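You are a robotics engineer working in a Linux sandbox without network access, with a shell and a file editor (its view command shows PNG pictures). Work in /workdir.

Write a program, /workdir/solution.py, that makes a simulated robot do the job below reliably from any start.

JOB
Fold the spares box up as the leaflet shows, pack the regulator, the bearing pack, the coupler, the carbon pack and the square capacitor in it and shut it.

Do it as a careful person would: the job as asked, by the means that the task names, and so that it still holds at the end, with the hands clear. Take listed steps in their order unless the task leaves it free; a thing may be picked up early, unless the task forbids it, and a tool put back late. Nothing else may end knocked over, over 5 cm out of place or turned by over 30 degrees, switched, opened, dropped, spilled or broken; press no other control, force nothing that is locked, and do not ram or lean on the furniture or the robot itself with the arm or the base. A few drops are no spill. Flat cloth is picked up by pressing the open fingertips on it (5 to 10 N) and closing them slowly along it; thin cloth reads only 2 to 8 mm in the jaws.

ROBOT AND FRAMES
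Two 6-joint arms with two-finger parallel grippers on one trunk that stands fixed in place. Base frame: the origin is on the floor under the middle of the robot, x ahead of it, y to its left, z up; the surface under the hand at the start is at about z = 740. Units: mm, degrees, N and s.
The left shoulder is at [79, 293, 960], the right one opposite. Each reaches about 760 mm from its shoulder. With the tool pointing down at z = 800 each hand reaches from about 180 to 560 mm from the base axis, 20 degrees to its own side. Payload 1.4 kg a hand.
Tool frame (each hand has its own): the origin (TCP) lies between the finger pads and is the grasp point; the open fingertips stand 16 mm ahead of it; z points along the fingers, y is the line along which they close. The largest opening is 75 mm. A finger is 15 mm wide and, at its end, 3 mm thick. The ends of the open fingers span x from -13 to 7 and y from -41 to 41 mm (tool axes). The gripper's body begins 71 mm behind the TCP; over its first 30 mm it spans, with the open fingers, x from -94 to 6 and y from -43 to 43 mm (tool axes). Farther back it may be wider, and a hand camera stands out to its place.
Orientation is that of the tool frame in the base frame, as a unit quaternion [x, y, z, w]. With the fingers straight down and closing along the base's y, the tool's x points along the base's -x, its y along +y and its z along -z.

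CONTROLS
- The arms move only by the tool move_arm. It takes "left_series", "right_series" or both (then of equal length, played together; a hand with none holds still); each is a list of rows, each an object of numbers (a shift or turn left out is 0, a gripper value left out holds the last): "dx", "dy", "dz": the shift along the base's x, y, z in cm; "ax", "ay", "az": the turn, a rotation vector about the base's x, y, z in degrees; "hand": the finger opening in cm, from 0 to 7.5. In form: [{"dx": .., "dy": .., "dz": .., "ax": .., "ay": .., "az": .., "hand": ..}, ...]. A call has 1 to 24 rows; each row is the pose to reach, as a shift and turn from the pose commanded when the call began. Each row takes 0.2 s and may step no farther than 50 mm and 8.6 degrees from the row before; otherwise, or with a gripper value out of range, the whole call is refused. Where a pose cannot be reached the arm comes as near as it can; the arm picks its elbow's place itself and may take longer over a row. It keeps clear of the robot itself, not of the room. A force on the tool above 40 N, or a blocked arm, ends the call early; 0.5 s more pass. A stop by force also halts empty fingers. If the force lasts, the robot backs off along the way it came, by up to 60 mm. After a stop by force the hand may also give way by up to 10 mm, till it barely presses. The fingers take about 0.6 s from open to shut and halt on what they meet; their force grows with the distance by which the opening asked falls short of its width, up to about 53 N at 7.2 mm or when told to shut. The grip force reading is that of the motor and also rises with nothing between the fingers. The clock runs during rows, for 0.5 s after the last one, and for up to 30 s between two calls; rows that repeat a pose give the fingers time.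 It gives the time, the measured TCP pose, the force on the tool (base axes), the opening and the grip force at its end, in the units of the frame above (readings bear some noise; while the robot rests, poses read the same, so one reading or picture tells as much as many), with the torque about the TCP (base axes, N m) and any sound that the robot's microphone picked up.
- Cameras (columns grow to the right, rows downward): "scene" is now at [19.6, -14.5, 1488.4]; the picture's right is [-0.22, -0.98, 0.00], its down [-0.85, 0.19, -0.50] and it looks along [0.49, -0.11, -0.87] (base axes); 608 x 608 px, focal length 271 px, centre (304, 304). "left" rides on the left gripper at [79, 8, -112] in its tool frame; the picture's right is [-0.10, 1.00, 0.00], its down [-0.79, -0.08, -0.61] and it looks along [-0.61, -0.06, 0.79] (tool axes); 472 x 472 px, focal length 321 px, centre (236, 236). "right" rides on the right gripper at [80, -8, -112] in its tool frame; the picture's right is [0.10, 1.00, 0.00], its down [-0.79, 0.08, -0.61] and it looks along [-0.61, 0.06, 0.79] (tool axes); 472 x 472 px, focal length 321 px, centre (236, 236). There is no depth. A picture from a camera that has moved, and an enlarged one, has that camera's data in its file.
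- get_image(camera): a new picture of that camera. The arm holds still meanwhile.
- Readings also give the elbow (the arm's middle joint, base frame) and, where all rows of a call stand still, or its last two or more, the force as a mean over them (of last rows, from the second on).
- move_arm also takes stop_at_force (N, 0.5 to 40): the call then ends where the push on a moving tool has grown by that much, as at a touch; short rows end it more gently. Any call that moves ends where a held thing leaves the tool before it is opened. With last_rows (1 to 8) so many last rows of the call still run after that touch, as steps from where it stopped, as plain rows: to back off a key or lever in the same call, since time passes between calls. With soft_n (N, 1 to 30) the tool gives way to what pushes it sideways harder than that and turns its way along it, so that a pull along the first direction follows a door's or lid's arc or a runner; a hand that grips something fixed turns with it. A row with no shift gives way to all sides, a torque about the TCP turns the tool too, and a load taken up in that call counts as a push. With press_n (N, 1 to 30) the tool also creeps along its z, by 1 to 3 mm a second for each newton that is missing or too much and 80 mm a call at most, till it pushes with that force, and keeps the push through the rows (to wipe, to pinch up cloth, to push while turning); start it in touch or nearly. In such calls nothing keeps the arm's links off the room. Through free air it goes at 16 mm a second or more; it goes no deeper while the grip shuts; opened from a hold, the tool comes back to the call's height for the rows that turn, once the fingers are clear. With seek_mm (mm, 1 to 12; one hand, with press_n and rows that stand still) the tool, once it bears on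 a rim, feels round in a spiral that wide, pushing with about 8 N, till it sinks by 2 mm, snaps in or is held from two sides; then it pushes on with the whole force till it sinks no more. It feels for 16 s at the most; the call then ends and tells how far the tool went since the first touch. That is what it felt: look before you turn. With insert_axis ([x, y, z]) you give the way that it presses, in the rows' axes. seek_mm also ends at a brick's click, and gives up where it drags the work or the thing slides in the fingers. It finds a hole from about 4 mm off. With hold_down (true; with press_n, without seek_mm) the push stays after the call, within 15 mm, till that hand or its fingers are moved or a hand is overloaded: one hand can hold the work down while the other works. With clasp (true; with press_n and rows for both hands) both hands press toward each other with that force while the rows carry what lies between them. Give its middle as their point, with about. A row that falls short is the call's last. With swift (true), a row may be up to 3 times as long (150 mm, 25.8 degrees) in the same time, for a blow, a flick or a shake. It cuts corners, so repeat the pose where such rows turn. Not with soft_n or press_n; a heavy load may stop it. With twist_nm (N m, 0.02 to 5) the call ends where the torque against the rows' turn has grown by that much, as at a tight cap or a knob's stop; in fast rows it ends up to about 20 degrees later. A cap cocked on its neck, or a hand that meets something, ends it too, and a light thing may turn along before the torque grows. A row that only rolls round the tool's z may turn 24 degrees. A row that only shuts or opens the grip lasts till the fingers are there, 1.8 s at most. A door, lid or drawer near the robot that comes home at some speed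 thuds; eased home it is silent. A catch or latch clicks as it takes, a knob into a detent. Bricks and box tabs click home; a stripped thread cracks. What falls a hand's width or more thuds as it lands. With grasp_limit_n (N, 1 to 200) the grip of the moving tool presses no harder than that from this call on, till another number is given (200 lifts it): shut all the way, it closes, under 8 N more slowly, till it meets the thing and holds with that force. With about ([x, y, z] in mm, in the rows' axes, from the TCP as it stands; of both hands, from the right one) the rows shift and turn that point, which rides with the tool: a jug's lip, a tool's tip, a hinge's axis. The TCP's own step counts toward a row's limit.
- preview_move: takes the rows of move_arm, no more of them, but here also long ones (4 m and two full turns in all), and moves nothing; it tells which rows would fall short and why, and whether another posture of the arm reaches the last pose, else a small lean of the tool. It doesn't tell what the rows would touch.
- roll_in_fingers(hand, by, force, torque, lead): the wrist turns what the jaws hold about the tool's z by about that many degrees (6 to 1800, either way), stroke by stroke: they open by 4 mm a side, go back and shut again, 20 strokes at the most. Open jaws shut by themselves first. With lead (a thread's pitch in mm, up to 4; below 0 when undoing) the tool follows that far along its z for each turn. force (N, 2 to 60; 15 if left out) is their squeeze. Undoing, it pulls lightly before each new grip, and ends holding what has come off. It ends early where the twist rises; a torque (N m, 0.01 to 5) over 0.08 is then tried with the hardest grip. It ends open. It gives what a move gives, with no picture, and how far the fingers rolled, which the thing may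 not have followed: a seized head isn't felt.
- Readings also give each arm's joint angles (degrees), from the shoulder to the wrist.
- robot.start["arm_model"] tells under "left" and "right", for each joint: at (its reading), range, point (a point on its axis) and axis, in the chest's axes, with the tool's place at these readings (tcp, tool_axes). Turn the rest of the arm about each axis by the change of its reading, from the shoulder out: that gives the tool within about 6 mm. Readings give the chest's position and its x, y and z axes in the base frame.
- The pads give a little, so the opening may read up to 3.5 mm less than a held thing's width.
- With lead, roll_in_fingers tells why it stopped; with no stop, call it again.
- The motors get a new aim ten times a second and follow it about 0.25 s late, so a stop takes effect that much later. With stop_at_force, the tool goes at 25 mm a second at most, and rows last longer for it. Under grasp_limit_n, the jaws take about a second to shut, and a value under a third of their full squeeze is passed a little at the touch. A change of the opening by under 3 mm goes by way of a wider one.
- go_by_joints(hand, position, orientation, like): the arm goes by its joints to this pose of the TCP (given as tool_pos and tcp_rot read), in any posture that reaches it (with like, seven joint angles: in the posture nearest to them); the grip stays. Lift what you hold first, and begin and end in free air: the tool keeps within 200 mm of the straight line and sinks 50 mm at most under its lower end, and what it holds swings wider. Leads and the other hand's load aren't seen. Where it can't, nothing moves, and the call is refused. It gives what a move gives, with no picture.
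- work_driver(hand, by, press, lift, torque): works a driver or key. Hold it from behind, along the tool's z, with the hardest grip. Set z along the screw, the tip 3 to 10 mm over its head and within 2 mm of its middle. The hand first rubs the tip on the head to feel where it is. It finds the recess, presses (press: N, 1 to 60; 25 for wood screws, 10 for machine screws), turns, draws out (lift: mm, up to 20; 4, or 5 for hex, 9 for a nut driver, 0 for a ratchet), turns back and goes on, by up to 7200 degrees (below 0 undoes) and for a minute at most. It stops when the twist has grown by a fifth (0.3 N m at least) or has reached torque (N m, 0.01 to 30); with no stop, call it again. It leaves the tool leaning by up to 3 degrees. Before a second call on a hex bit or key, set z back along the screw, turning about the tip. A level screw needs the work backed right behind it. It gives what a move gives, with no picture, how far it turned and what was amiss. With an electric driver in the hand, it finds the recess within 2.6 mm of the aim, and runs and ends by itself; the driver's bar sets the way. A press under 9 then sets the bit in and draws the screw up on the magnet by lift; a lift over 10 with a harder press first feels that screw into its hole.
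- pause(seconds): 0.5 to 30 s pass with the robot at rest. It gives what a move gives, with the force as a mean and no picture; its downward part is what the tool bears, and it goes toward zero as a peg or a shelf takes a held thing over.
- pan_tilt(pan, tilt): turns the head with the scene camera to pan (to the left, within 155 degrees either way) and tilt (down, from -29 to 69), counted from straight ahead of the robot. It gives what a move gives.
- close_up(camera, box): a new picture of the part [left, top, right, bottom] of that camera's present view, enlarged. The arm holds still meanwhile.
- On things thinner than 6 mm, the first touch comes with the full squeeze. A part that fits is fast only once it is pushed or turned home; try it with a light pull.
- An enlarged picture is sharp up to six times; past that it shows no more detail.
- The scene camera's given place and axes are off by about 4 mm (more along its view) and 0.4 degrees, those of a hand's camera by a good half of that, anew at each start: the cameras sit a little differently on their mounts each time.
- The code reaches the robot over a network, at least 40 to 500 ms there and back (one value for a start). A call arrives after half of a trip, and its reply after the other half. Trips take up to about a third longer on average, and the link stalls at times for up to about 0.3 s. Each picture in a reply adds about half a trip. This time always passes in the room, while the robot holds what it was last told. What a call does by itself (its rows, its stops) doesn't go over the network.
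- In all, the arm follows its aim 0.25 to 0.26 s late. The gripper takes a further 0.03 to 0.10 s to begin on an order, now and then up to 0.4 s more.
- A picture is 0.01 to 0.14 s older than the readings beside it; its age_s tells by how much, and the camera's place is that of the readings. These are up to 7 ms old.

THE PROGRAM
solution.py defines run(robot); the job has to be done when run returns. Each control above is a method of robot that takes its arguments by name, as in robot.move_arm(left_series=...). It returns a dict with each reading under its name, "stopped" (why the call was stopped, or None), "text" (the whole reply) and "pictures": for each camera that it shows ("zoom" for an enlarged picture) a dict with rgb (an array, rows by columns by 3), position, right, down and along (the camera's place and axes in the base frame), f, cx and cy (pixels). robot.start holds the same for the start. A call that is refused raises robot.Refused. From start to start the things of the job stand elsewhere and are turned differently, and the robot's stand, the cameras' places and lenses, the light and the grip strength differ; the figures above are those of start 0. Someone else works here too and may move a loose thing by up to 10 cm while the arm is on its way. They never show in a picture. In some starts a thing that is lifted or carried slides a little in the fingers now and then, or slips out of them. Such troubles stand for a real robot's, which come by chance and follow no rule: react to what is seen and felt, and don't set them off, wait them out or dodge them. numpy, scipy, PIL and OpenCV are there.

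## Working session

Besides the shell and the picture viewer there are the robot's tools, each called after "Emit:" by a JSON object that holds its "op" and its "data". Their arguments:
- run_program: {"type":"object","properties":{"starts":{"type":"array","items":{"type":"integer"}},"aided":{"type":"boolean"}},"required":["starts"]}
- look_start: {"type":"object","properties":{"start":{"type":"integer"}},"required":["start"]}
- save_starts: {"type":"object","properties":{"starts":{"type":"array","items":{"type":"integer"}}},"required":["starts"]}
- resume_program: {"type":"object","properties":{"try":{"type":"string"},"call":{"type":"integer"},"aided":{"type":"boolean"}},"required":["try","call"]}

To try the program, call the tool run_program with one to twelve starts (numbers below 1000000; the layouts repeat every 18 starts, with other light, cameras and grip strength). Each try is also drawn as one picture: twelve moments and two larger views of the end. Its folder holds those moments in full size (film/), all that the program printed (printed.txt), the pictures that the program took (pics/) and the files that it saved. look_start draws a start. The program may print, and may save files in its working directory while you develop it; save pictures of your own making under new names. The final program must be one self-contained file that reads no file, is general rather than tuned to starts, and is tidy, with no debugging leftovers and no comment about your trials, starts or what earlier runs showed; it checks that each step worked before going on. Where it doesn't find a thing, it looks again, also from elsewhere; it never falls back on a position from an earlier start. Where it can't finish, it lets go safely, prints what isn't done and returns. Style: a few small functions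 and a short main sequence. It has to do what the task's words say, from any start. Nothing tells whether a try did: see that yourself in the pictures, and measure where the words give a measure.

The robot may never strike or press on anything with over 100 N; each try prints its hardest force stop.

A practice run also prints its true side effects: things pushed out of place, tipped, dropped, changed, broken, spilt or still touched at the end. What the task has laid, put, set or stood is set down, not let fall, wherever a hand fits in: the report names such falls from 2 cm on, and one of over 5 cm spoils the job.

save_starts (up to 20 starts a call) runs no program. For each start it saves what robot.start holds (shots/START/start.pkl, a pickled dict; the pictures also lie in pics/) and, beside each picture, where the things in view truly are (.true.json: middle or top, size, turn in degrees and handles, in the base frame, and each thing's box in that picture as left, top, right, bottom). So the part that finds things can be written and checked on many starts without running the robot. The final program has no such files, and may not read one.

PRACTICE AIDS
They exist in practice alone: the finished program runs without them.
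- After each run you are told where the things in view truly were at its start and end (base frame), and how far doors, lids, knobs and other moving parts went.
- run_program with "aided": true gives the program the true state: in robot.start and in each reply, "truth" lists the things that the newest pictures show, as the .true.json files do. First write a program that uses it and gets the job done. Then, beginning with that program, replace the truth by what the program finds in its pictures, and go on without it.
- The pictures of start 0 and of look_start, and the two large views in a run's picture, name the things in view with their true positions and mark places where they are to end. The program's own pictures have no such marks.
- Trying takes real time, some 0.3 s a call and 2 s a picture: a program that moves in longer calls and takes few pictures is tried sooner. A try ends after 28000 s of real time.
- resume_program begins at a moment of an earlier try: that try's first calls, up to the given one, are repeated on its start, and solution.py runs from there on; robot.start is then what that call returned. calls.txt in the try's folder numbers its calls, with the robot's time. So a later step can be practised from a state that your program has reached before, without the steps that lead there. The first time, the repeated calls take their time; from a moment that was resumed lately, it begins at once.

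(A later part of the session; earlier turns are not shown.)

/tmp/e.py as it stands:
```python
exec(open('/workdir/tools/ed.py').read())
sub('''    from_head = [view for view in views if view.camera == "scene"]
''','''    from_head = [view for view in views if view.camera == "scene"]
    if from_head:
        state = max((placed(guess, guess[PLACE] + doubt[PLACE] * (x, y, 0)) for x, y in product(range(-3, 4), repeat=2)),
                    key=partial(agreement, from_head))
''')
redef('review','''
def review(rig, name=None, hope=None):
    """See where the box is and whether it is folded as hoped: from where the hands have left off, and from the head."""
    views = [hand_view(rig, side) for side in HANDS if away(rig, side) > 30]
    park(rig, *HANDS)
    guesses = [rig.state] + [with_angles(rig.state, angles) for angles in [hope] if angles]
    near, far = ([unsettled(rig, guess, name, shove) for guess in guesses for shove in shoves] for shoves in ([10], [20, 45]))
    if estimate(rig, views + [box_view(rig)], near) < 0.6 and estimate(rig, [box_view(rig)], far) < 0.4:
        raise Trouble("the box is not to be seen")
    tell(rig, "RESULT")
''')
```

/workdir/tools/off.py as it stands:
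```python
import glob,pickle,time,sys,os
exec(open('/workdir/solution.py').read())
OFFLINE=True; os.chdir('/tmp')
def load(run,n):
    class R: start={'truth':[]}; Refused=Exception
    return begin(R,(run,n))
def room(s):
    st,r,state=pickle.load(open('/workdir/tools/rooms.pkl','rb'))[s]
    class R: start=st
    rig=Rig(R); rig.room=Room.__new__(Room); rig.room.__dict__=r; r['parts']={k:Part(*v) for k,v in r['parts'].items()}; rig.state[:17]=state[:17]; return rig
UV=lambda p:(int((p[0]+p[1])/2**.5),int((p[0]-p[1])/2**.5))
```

```bash
cd /workdir; cat src/pack.py src/main.py src/dev.py src/e.py; cat tools/r.sh; cat tools/sum.py
```

```text
def reach_path(state, side, part, spare, lean, turn, twist=0, tilt=0, short=0, goal=None, goals=None):
    """Jaws come down on both sides of a part, where it lies or where it is to lie."""
    twist = twist * np.where(turn % 180, part.size[1] / part.size[0], 1) ** 2
    axes = rot(Z, part.yaw + turn + twist) @ rot(Y, -lean) @ rot(Z, tilt) @ DOWN
    foot = part.centre - part.size[2] / 2 * Z if goals is None else goals[np.int_(goal)]
    up = max(7, part.size[2] - 16) + abs(lean) / 16 + np.abs(tilt) / 6
    tip = foot + (9 - np.asarray(short))[..., None] * axes[..., 2] * (1, 1, 0) + np.multiply.outer(up, Z)
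    low = Step(tip, axes, min(75, max(part.size[:2]) + spare))
    return [raised(drawn_back(low, 45), 45), raised(drawn_back(low, 15), 30), low],


LEANS = (-15, 0, 12, 22, 30, 36)
SQUARE = dict(turn=(0, 90, 180, 270), twist=(0, -8, 8))
ANYHOW = dict(SQUARE, twist=range(-40, 41, 8), tilt=(0, -20, 20), short=(0, 5, 10))


@contextmanager
def ignoring(rig, *names):
    """Leave parts out of the things to keep clear of."""
    parts = rig.room.parts
    rig.room.parts = {name: part for name, part in parts.items() if name not in names}
    try:
        yield parts[names[0]]
    finally:
        rig.room.parts = parts


def plan_carry(rig, state, name, goals=None):
    """The easiest plans to take a part up and to set it down level, in its berth or else at one of some places."""
    found, packing = [], goals is None
    goals, takes = (berth(state, name), SQUARE) if packing else (goals, ANYHOW)
    takes = dict(takes, turn=range(0, 360, 10), twist=[0]) if name == "coupler" else takes
    puts = dict(SQUARE if packing else dict(turn=range(0, 360, 15)), goal=range(len(goals)))
    with ignoring(rig, name) as part:
        for side, lean in product(HANDS, LEANS if packing else LEANS + (43, 48, 52, 55)):
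            pick = put = plans(rig, state, partial(reach_path, part=part, lean=lean, spare=30), takes, sides=[side])[0]
            if pick.score > -15:
                how = dict(part=part._replace(yaw=state[2]), lean=lean, spare=8, tilt=pick.path.keywords.get("tilt", 0), goals=goals)
                put = plans(rig, state, partial(reach_path, **how), puts, sides=[side])[0]
            found.append((min(pick.score, put.score, 8) - abs(lean - 15) / 8, (pick, put)))
    return max(found, key=lambda way: way[0])[1]


def aim_at(rig, name, part, pick):
    """Hover over a part until it is seen to lie still where the jaws are aimed, and tell where that is."""
    planned = part
    for tries in range(5):
        head = pick.path(rig.state, part=part)[0][0]
        rig.move(pick.side, [head], 15) if tries else travel(rig, pick.side, head)
        seen = sight_part(rig, pick.side, name, planned)
        period = 90 if part.size[0] == part.size[1] else 180
        twist = (name != "coupler") * ((seen.yaw - planned.yaw + period / 2) % period - period / 2)
        if np.linalg.norm(seen.centre - planned.centre) > 30 or abs(twist) > 15:
            break
        part, moved = seen._replace(yaw=planned.yaw + twist), np.linalg.norm(seen.centre - part.centre)
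        if tries and moved < 4:
            return part
    raise Trouble(f"the {name} has moved")


def sight_part(rig, side, name, part):
    """Where a hand sees a part. The flatter it looks, the less it is trusted for the distance."""
    view = hand_view(rig, side)
    found, sight = sightings(rig, view, name, part.centre, 45), unit(part.centre - view.pose(rig.state)[0]) * (1, 1, 0)
    if not found or found[0].score < 0.3:
        raise Trouble(f"the {name} is not under the hand")
    seen = found[0]._replace(centre=found[0].centre - sight * np.clip(sight @ (found[0].centre - part.centre), -15, 15) * (sight @ sight))
    note(rig, f"h{seen.score:.2f}", part=(name, seen))
    return seen


def carry(rig, name, pick, place):
    """Take a part up and set it down elsewhere."""
    side, arm = pick.side, rig.arms[pick.side]
    show(pick, place)
    if worst((pick, place)) < -15:
        raise Trouble(f"the {name} is out of reach")

    def holding(steps, pace, rest=0):
        rig.move(side, [step._replace(width=0) for step in steps], pace, grip=25, rest=rest)
        note(rig, f"w{arm.opening:.0f}")
        if arm.opening < 12:
            raise Trouble(f"the {name} is not in the jaws")
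    with ignoring(rig, name) as part:
        high, low, down = pick.path(rig.state, part=aim_at(rig, name, part, pick))[0]
        rig.move(side, [low, down], 12)
        holding([down], 12, rest=12)
        holding([low, high], 20)
        travel(rig, side, place.path(rig.state)[0][0]._replace(width=0), grip=25)
        if to_box(rig, rig.tool(side).tip[None]) < 55:
            estimate(rig, [hand_view(rig, side), box_view(rig)], [unsettled(rig, rig.state, None, 10)])
        high, low, down = place.path(rig.state)[0]
        holding([low, down, down._replace(force=-2 * Z)], 10)
        rig.move(side, [step._replace(width=arm.opening + 12) for step in [down] * 4 + [low, high]], 12)
    goal = place.path.keywords["goals"][int(place.path.keywords["goal"])]
    rig.room.parts[name] = sight_part(rig, side, name, part._replace(centre=goal + part.size[2] / 2 * Z))


def to_box(rig, points, stops=()):
    """How far spots on the table are from the box, seen from above, where it stands and on its way through some stops."""
    stops = np.array([rig.state[PLACE]] * 2 + list(stops))
    states = [placed(rig.state, place) for place in np.unique(np.linspace(stops[:-1], stops[1:], 5).reshape(-1, 3), axis=0)]
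    return np.min([cdist(points[:, :2], np.r_[on_panels(state, SPOT_PANEL, SPOTS), [state[PLACE]]][:, :2]).min(1) for state in states], 0)


def to_shoulders(spots):
    return cdist(spots, list(BASE.values()))


def free_places(rig, name):
    """The places where a part would lie clear of everything else."""
    spots, others = MAP[::5, ::5].reshape(-1, 3), [part.centre for key, part in rig.room.parts.items() if key != name]
    return spots[(rig.room.distance(spots) > 50) & (rig.room.inside_edge(spots) > 45) & rig.room.known[cells_of(spots)]
                 & (cdist(spots, others).min(1) > 72) & (to_shoulders(spots).min(1) < 700) & (to_box(rig, spots) > 50)]


def clear_away(rig, name, stops):
    """Set a part aside if it lies on the blank or in the way that the box is to take."""
    spots = np.r_[[rig.room.parts[name].centre], free_places(rig, name)]
    worth = (np.minimum(to_box(rig, spots, stops), 65) + 2 * np.minimum(to_box(rig, spots), 65)
             - np.linalg.norm(spots - spots[0], axis=1) / 25 - np.maximum(to_shoulders(spots).min(1), 640) / 6)
    spots = spots[np.argsort(-worth)[:min(60, np.sum(worth > worth[0] + 15))]]
    for first in range(0, len(spots), 5):
        team = plan_carry(rig, rig.state, name, spots[first:first + 5])
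        if worst(team) > -2:
            return carry(rig, name, *team)


def berth(state, name):
    R, t = panel_frames(state)["floor"]
    return (t + R @ (*KINDS[name].berth, CARD / 2))[None]


def pack_planner(rig):
    """A planner for reaching every part's place in the box with a hand that leans little."""
    def planner(state):
        firm = Plan(rig.room.inside_edge(panel_frames(state)["floor"][1]) - 95, None, None)
        return [firm] + [plans(rig, state, partial(reach_path, part=part._replace(yaw=state[2]), lean=22, spare=8, goals=berth(state, name)),
                               dict(SQUARE, goal=[0]), sides=[min(HANDS, key=lambda side: np.linalg.norm(BASE[side] - part.centre))])[0]
                         for name, part in rig.room.parts.items()]
    return planner


def in_box(rig, name):
    R, t = panel_frames(rig.state)["floor"]
    return np.all(np.abs((corners_of(name, rig.room.parts[name]) - t) @ R)[:, :2] < (92, 82))


def pack(rig, name):
    """Put a part in its place in the box, or else where it can be taken up in a better way."""
    review(rig)
    if not in_box(rig, name):
        team = plan_carry(rig, rig.state, name)
        if worst(team) < -2:
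            spots = free_places(rig, name)
            spots = spots[np.argsort(to_shoulders(spots).max(1) - 2 * np.minimum(to_box(rig, spots), 90))]
            team = plan_carry(rig, rig.state, name, spots[:36:3])
        carry(rig, name, *team)


def fold(rig, name, least, way, tries=5, **how):
    """Work on a flap in some way until it rests at this angle at least."""
    setbacks = 0
    while (before := flap(rig.state, name)[1]) < least:
        if not tries:
            raise Trouble(f"the {name} does not stay folded")
        stage(rig, way, name)
        try:
            hope = way(rig, name, **how)
        except Trouble as trouble:
            print(f"{name}: {trouble}")
            hope = withdraw(rig)
        review(rig, name, hope)
        tries, setbacks = tries - 1, setbacks + (flap(rig.state, name)[1] < before + 2)
        rig.setbacks = setbacks
    rig.setbacks = 0


def handle(rig, name, way, done, tries=6):
    """Move a part in some way until that has worked, and find it anew after any mishap."""
    for _ in range(tries):
        stage(rig, way, name)
        try:
            way(rig, name)
            park(rig, *HANDS)
            if done(name):
                return
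        except Trouble as trouble:
            print(trouble)
            withdraw(rig)
            park(rig, *HANDS)
            locate(rig, name)
    raise Trouble(f"the {name} could not be moved")


def clear_table(rig, stops=((380, -110, 115), (380, -110, 175))):
    for name in 2 * sorted(set(KINDS) - set(rig.packed), key=lambda name: to_box(rig, rig.room.parts[name].centre[None])):
        handle(rig, name, partial(clear_away, stops=stops), bool)


def easiest_first(rig, names, planner):
    left = list(names)
    while left:
        left.sort(key=lambda name: worst(planner(rig, name)(rig.state)))
        yield left.pop()


def raise_side(rig, name):
    return peel(rig, name) if rig.state[ANGLE[name]] < 11 else squeeze(rig, name, 152)


def fold_sides(rig):
    for name in easiest_first(rig, SIDES, peel_planner):
        fold(rig, name, 81, raise_side, tries=12)


def fold_ears(rig, least=80):
    for name in easiest_first(rig, [name for name in EARS if rig.state[ANGLE[name]] < least], ear_planner):
        fold(rig, name, 80, push_ear)


def fold_front(rig):
    if rig.state[ANGLE["wall top"]] < 20:
        fold_ears(rig, 70)
        fold(rig, "front wall", 9, bow, peak=55)
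    fold(rig, "wall top", 20, snap)
    fold(rig, "wall top", 58, squeeze, tries=6, peak=130)
    fold(rig, "front wall", 30, raise_wall)
    fold(rig, "wall top", 170, roll_wall)


def fold_lid(rig):
    if rig.state[ANGLE["back wall"]] < 8:
        fold_ears(rig, 72)
    fold(rig, "back wall", 16, bow, peak=70)
    for name in easiest_first(rig, WINGS + ["lid flap"], grab_planner):
        fold(rig, name, 20, grab)
    for name in WINGS:
        fold(rig, name, 91, squeeze, tries=7, peak=162)
    fold(rig, "lid flap", 58, squeeze, peak=120)


def pack_parts(rig):
    arrange(rig, pack_planner(rig))
    for name in KINDS:
        if name not in rig.packed:
            handle(rig, name, pack, partial(in_box, rig))
            rig.packed.append(name)


def shut_lid(rig):
    review(rig)
    fold(rig, "lid", 85, shut, tries=3)


STAGES = calibrate, clear_table, fold_sides, fold_ears, fold_front, fold_lid, pack_parts, shut_lid


# ---- development only
import pickle, json, copy, time as _t
np.set_printoptions(precision=1, suppress=True, linewidth=200)
class Spy:
    def __init__(s, robot, n=0): s.r=robot; s.n=n; s.start=robot.start; s.Refused=robot.Refused; s.T={}; s.log=open('log.jsonl','w'); s.marks=open('marks.pkl','wb'); s.note(robot.start)
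    def note(s, r):
        s.fresh={t['name']:t for t in r.get('truth',[])}; s.T.update(s.fresh); s.last=r
    def __getattr__(s, name):
        def f(**k):
            s.n+=1; r=getattr(s.r,name)(**k)
            if name!='preview_move':
                s.note(r); [print('  SOUND',s.n,k,v) for k,v in r.items() if 'sound' in k or 'hear' in k]; d={a:v for a,v in r.items() if a!='pictures'}; d.update(n=s.n,call=name)
                if 'rig' in s.__dict__: d['arms']={h:{a:getattr(x,a) for a in('goal','load','told','way')} for h,x in s.rig.arms.items()}; d['state']=s.rig.state
                s.log.write(json.dumps(d,default=lambda a:a.tolist())+'\n'); s.log.flush()
            return r
        return f
def short(n): return ''.join(w[0] for w in n.split())
def true_state(rig):
    T=rig.robot.T; s=rig.state.copy()
    if 'spares box' in T: b=T['spares box']; s[:3]=*b['centre'][:2],s[2]+(b['yaw']-s[2]+180)%360-180
    for n,i in ANGLE.items():
        if 'spares box '+n in T: s[i]=T['spares box '+n]['now']
    return s
SEEN={}
def tell(rig,tag='',side=None):
    T=rig.robot.T; b=T.get('spares box',{}); x=''
    if side: a=rig.arms[side]; B=rot(Z,-rig.state[2]); I=lambda v:np.round(v).astype(int); x=f"w{a.opening:.0f} g{a.grip:.0f} F{I(-B@a.force)} at{I(B@(rig.tool(side).tip-[*rig.state[:2],TABLE]))} dp{I(B@(forward(side,a.q)[0]-forward(side,a.goal)[0]))}"
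    print(f"[{rig.robot.n}] {tag} {x} box {[int(v) for v in b.get('centre',[])[:2]+[b.get('yaw',0)]]}{' tilt%d'%b['tilt'] if b.get('tilt') else ''} "+' '.join(f"{short(n[11:])}={t['now']:.0f}" for n,t in sorted(T.items()) if abs(t.get('now',0)-SEEN.get(n,0))>.9)); SEEN.update({n:t['now'] for n,t in T.items() if abs(t.get('now',0)-SEEN.get(n,0))>.9})
def mark(rig):
    d={k:v for k,v in rig.__dict__.items() if k not in('robot','arms','overview','room')}; d['parts']={k:tuple(v) for k,v in rig.room.parts.items()} if getattr(rig,'room',None) else {}
    pickle.dump((rig.robot.n,d,{h:a.__dict__ for h,a in rig.arms.items()},None),rig.robot.marks); rig.robot.marks.flush()
def begin(robot,saved=None):
    rig=Rig.__new__(Rig)
    if saved:
        import glob
        f=open(glob.glob('/workdir/runs/%s*/marks.pkl'%saved[0])[0],'rb'); M={}
        try:
            while 1: m=pickle.load(f); M[m[0]]=m[1:]
        except EOFError: pass
        d,arms,ov=M[saved[1]]; rig.__dict__.update(d); rig.robot=Spy(robot,saved[1]); rig.arms={}
        for h in arms: rig.arms[h]=Arm.__new__(Arm); rig.arms[h].__dict__.update(arms[h]); rig.arms[h].grip=0
        rig.overview=View.__new__(View); rig.room=Room.__new__(Room); rig.overview.__dict__,rig.room.__dict__=pickle.load(open(glob.glob('/workdir/runs/%s*/room.pkl'%saved[0])[0],'rb')); rig.room.parts={k:Part(*v) for k,v in d['parts'].items()}; keep(rig)
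    else:
        rig.__init__(Spy(robot)); rig.overview=View(rig,'scene',robot.start['pictures']['scene'])
    rig.robot.rig=rig
    return rig
_move=Rig.move
def _m(s,*a,**k):
    mark(s); r=_move(s,*a,**k); mark(s); return r
Rig.move=_m
def show(*ps): print('  plan',' | '.join(f"{p.side[0]}{p.score:.0f} "+' '.join(f'{k[:2]}={v:.0f}' for k,v in p.path.keywords.items() if isinstance(v,(float,int))) for p in ps if p.path))
def stage(rig,way,name): way=getattr(way,'func',way); mark(rig); rig.way=way.__name__; rig.name=name; print(f'\n== [{rig.robot.n}] {way.__name__} {name}',end=' ',flush=True)
def judge(rig,share):
    if OFFLINE: return
    T=true_state(rig); d=rig.state-T; rig.offs=getattr(rig,'offs',[])+[d[:3]]; dp=d[:3]-np.median(rig.offs[-9:],0)
    bad=' '.join(f"{short(n)}{T[i]:.0f}>{rig.state[i]:.0f}" for n,i in ANGLE.items() if abs(d[i])>(12 if 'ear' in n else 6))
    if bad or share<.5 or np.abs(dp).max()>4: print(f"<{rig.robot.n} k{share:.1f} {bad}{dp.round().astype(int) if np.abs(dp).max()>4 else ''}>",end=' ')
def now(rig,name): return round(rig.robot.fresh.get('spares box '+name,{}).get('now',-1))
def keep(rig): pickle.dump((rig.overview.__dict__,dict(rig.room.__dict__,parts={})),open('room.pkl','wb')); mark(rig)
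def note(rig,text,part=None):
    t=rig.robot.fresh.get(part[0]) if part and part[1] else None
    print(text,np.r_[(part[1].centre-t['centre'])[:2],(part[1].yaw-t['yaw']+45)%90-45].round().astype(int) if t else '',end='; ')
_vi=View.__init__
def _v(s,rig,camera,picture):
    _vi(s,rig,camera,picture); r=rig.robot
    if isinstance(r,Spy) and hasattr(rig,'state') and r.n and not OFFLINE:
        if 'views' not in r.__dict__: r.views=open('views.pkl','wb')
        pickle.dump(dict(n=r.n,camera=camera,pic=dict(picture,rgb=cv2.imencode('.png',np.asarray(picture['rgb']))[1]),arms={h:(a.q,a.opening) for h,a in rig.arms.items()},
                         state=rig.state,spread=rig.spread,truth=r.fresh,way=getattr(rig,'way',''),name=getattr(rig,'name',''),tag='review' if any(f.function=='review' for f in __import__('inspect').stack(0)) else '',shift={h:a.camera_shift for h,a in rig.arms.items()},parts={k:tuple(v) for k,v in rig.room.parts.items()} if getattr(rig,'room',None) else {}),r.views); r.views.flush()
View.__init__=_v; OFFLINE=False
def run(robot):
    import traceback, contextlib
    saved=SAVED if robot.start.get('clock',9)>1 else None
    rig=begin(robot,saved); msg='DONE'
    with open('dbg.txt','w',buffering=1) as f, contextlib.redirect_stdout(f):
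      try:
        if not saved: survey(rig); keep(rig)
        for g in STAGES[saved[2] if saved else 0:LAST]: g(rig)
      except Exception as e: msg='END %r %s'%(e,[(f.name,f.lineno) for f in traceback.extract_tb(e.__traceback__)][-3:]); print(msg)
    print(msg,'cpu %.0f'%_t.process_time())
GRIP=lambda s:17
SAVED=None; LAST=9
# r.sh RUN CALL STAGE LAST [extra python] : set up a resume
d=$(ls -d /workdir/runs/$1* | head -1); c=$(python3 - <<E
import json
c=None
for l in open('$d/log.jsonl'):
    d=json.loads(l)
    if d['n']<=$2 and d.get('clock'): c=d['clock']
print(c)
E
)
sed -i '/^SAVED/,$d' /workdir/src/e.py; echo "SAVED=('$(basename $d)',$2,$3); LAST=$4" >> /workdir/src/e.py; echo "$5" >> /workdir/src/e.py; sh /workdir/b.sh; grep "^ *$2\b" $d/calls.txt | cut -c1-80; echo clock $c
# sum.py RUN : one short entry per op
import sys,glob,re
for f in sorted(glob.glob(f'/workdir/runs/{sys.argv[1]}*/dbg.txt')):
    ops=re.sub(r'\s+',' ',open(f).read()).split('== '); out=[]; T={}; last=''
    for op in ops[1:]:
        m=re.match(r'\[(\d+)\] (\w+) ((?:[a-z]+ ?)*?)(?= ?(plan|\[|<|$|the |END|[a-z ]+:))',op)
        if not m: out.append('?'+op[:40]); continue
        sh=''.join(w[0] for w in m[3].split()[:3]); T.update(re.findall(r' ([a-z]+)=(-?\d+)',' '.join(re.findall(r'box \[[^\]]*\]((?: tilt\d+)?(?: [a-z]+=-?\d+)*)',op))))
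        if m[2]=='clear_away' and 'plan' not in op: continue
        ex='>'*(op.count('RESULT')-(m[2] not in('pack','clear_away')))+''.join(c for k,c in(('passed its limit','F'),("robot's body",'B'),('short by','R'),('has moved','M'),('not in the jaws','J'),('not under','U'),('not where','W'),('no room','N'),('blocked','K')) if k in op)+('~' if '<' in op else '')+'c'*op.count('click')
        key=m[2][:5].strip('_')+':'+sh; out.append(('' if key==last else f' {m[1]}{key} ')+T.get(sh,'')*(m[2] not in('pack','clear_away'))+ex+','); last=key
    print('##',f.split('/')[-2],''.join(out),*re.findall(r'END.{0,150}',ops[-1]))
```

```bash
cd /workdir; python3 tools/sum.py 086; cat tools/ed.py tools/g.sh tools/dry.py tools/chk.py; grep -h SOUND runs/086*/dbg.txt | cut -c1-200 | head -20
```

```text
## 086_start18  41clear:sc , 53raise:ls 24,46,80,83, 136raise:rs 18,39,62,80,81, 242push:lfe 87>, 267push:lbe 85, 281push:rfe 89>, 305push:rbe 86>>~, 337bow:fw 26>, 362snap:wt 64, 390raise:fw 42~, 417roll:wt 81~cc, 465bow:bw 27>, 486grab:lf 44, 510grab:llw 44>, 550grab:rlw 44>>, 597squee:rlw 92, 617squee:llw 90, 637squee:lf 70>>>, 683pack:r >~,>~, 713pack:bp >~, 729pack:c >~, 745pack:cp >~,>~, 776pack:sc >>~, 793shut:l 13>F~,92>~,
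## 086_start19  45raise:rs 20,40,60,81,85, 157raise:ls 26>,42,60,82, 252push:lfe 85, 268push:rbe 96, 284push:lbe 86, 301push:rfe 87>, 325bow:fw 29, 338snap:wt 64>, 379raise:fw 28,38, 435roll:wt 80~cc,82~, 526bow:bw 28, 539grab:rlw 45, 565grab:lf 44, 590grab:llw 44>, 627squee:rlw 95>, 659squee:llw 87>~,98~, 711squee:lf 68>, 741pack:r >, 758pack:bp >, 775pack:c >,>, 806pack:cp >J,>J, END Trouble('the carbon pack is not to be seen') [('pack_parts', 1847), ('handle', 1792), ('locate', 957)] 
## 086_start20  42clear:c , 56clear:bp , 70raise:ls 24,33,41,49,82, 174raise:rs 21>,26,53,82, 277push:lbe 89, 291push:rfe 91, 305push:lfe 91, 320push:rbe 87>>, 352bow:fw 27>>, 384snap:wt 60>, 423raise:fw 45, 454roll:wt 78, 504bow:bw 28>>cc, 535grab:lf 45, 556grab:llw 45>>, 600grab:rlw 45>>, 644squee:rlw 94, 664squee:llw 90>,98, 714squee:lf 67>>>, 762pack:r >U,>,>,>,>,>, END Trouble('the regulator could not be moved') [('run', 1936), ('pack_parts', 1847), ('handle', 1793)] 
## 086_start21  41clear:c , 54clear:r M,, 88raise:ls 20,40,42,72,80, 198raise:rs 21>,34,48,79,87, 324push:rfe 95, 341push:lfe 88, 357push:lbe 88>, 381push:rbe -10, 381clear:c , 395clear:sc F, 413clear:cp >>~, 441bow:fw 27, 454snap:wt 59>>, 501raise:fw 48, 530roll:wt 56>~,49~,15~, END Trouble('the box is not to be seen') [('fold_front', 1829), ('fold', 1773), ('review', 753)] 
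## 086_start23  42clear:bp , 55clear:r , 69clear:cp , 82raise:ls 23,44,80, 146raise:rs 19,39,65,82, 232push:lfe 83>, 259push:lbe 84, 275push:rfe 89, 290push:rbe 93>>>, 332bow:fw 24>, 352snap:wt 65, 382raise:fw 22,39, 438roll:wt 80cc, 492bow:bw 24, 505grab:lf 45, 530grab:rlw 45>~, 565grab:llw 44>~, 599squee:rlw 92>, 629squee:llw 92, 651squee:lf 71, 671pack:r >, 688pack:bp >, 705pack:c >, 722pack:cp >, 739pack:sc >,>>, 771shut:l 27F~,22W~,26F~, END Trouble('the lid does not stay folded') [('run', 1936), ('shut_lid', 1853), ('fold', 1766)] 
## 086_start30  42clear:cp , 55raise:rs 20F,40,63,81,88~, 171raise:ls 17>~,32~,53~,80~, 268push:lbe 88~, 284push:rfe 86~, 301push:rbe 92>~, 324push:lfe 84>, 348bow:fw 27>, 369snap:wt 60, 394raise:fw 38, 419roll:wt 61K~,79~, 516bow:bw 25cc, 531grab:lf 42, 559grab:rlw 45>, 599grab:llw 43>, 638squee:rlw 91>,97, 690squee:llw 77,98, 730squee:lf 67>, 760pack:r >,>, 792pack:bp >J,>, 822pack:c >F,>,>, 867pack:cp >, 885pack:sc >,>>, 916shut:l 4>~,24>~,21>W~, END Trouble('the lid does not stay folded') [('run', 1936), ('shut_lid', 1853), ('fold', 1766)] 
import glob
def sub(a,b):
    fs=[f for f in glob.glob('/workdir/src/*.py') if a in open(f).read()]
    if len(fs)!=1 or open(fs[0]).read().count(a)!=1: print('EDIT FAILED',fs,a[:80]); return
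    s=open(fs[0]).read(); open(fs[0],'w').write(s.replace(a,b))
def redef(name,text):
    "replace a top-level def/class (up to the next top-level statement)"
    import re
    pat=re.compile(r'^(?:@\w+\n)?(?:def|class) %s\b.*?\n(?=\n\n\S|\Z)'%name,re.S|re.M)
    fs=[f for f in glob.glob('/workdir/src/*.py') if pat.search(open(f).read())]
    if len(fs)!=1: print('REDEF FAILED',name,fs); return
    s=open(fs[0]).read(); open(fs[0],'w').write(pat.sub(lambda m:text.lstrip('\n'),s,1))
# g.sh RUN n0 n1 [width]
sh /workdir/tools/d.sh $1 . 3000 | sed -E 's/ F\[[^]]*\]//g; s/\[[0-9]+\] grab w/w/g; s/RESULT //g; s/\(the readings.*measured one//; s/ [lr][fb]e[-0-9]+>[-0-9]+//g; s/<[0-9]+ k(0.[7-9]|1.0)>//g' | awk -F'[][]' -v a=$2 -v b=$3 '$2>=a && $2<=b' | cut -c1-${4:-600}
# kinematic dry run: dry.py layout...
exec(open('/workdir/tools/off.py').read())
import traceback
class Fake:
    n=0; fresh={}
    def pause(s,**k): pass
def send(s,side,aims,grip):
    a=s.arms[side]; q=np.array([q for q,w in aims]); s.rows+=len(aims)+3
    a.q=a.expected=a.told=a.goal; a.opening=max(a.width,30 if grip==25 and len(s.room.parts)<5 else 0); a.grip=10
Rig.send=send
def mv(s,side,steps,*a,**k):
    q,sl,w,_=postures(side,steps); f=freedom(s,side,q,w,None,standing(s,other(side))).min()
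    if f<-6 or sl.min()<0: print(f'!!{sys._getframe(1).f_code.co_name} {side[0]} free{f:.0f} slack{sl.min():.0f}',end=' ')
    _move(s,side,steps,*a,**k)
Rig.move=mv
unsettled=estimate=hand_view=box_view=look_over=tell=note=mark=after_carry=locate=lambda *a,**k:99
sight_part=lambda rig,side,name,part:part
def stage(rig,way,name):
    way=getattr(way,'func',way)
    if way.__name__!='clear_away': rig.way=way.__name__
    rig.tag=f'{way.__name__[:5]}:{short(name)}'
def show(*ps):
  if worst(ps)<3 or 'tilt' in getattr(ps[0].path,'keywords',()): rig.slid=0; print(rig.tag,''.join(f"{p.side[0]}{p.score:.0f}" for p in ps if p.side)+(f"@{ps[0].path.keywords['lean']}{[int(ps[0].path.keywords.get(k,0)) for k in ('twist','tilt','short')] if 'tilt' in ps[0].path.keywords and ps[0].score<15 else ''}" if ps[0].path and 'spare' in ps[0].path.keywords else ''),end=' ',flush=True)
def withdraw(rig): rig.failed=1
def travel_lid(rig): rig.state=with_angles(rig.state,{'back wall':90,'lid':58})
def review(rig,name=None,hope=None):
    if not name and sys._getframe(1).f_code.co_name!='slide': return
    names=[name] if name else []
    park(rig,*HANDS)
    if not names: rig.slid=1; print(f'>{rig.state[2]:.0f}',end=''); return
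    if rig.failed: raise SystemError('stuck')
    n=names[0]; rig.way={'raise_side':'peel' if rig.state[ANGLE[n]]<5 else 'squeeze'}.get(rig.way,rig.way); a=rig.state[ANGLE[n]]
    rig.state=with_angles(rig.state,dict(peel={n:13},push_ear={n:88},bow={n:20},raise_wall={n:40},roll_wall={'front wall':90,'wall top':85,'inner wall':95},grab={n:43},shut={n:92,'back wall':90},snap={n:69,'front wall':15},squeeze= {n:70} if n=='lid flap' else {n:50 if a<30 else 92 if "wing" in n else 84})[rig.way])
for s in map(int,sys.argv[1:]):
    rig=room(s); rig.robot=Fake(); rig.rows=rig.failed=rig.slid=0; rig.way=''; t=time.time(); print('##',s,end=' '); park(rig,*HANDS)
    try:
        for f in STAGES[1:]: rig.tag=rig.way=f.__name__; f(rig)
    except Exception as e: print('END',repr(e),[(f.name,f.lineno) for f in traceback.extract_tb(e.__traceback__)][-2:])
    print(f'cpu {time.time()-t:.0f} sim {rig.rows/5:.0f}',flush=True)
import dis,runpy,builtins,sys,types
f=sys.argv[1] if len(sys.argv)>1 else 'solution.py'
g=runpy.run_path(f); used=set()
def walk(c):
    for i in dis.get_instructions(c):
        if i.opname in('LOAD_GLOBAL','LOAD_NAME','LOAD_ATTR'): used.add(i.argval)
        if i.opname=='LOAD_GLOBAL' and i.argval not in g and not hasattr(builtins,i.argval): print('UNDEFINED',i.argval,'in',c.co_name)
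    for k in c.co_consts:
        if isinstance(k,types.CodeType): walk(k)
walk(compile(open(f).read(),f,'exec'))
if len(sys.argv)>2: print('unused',[k for k in g if k not in used and not k.startswith('_')])
  SOUND 462 heard click, click
  SOUND 482 heard click, click
  SOUND 526 heard click, click
  SOUND 483 heard click, click
  SOUND 522 heard click, click
```

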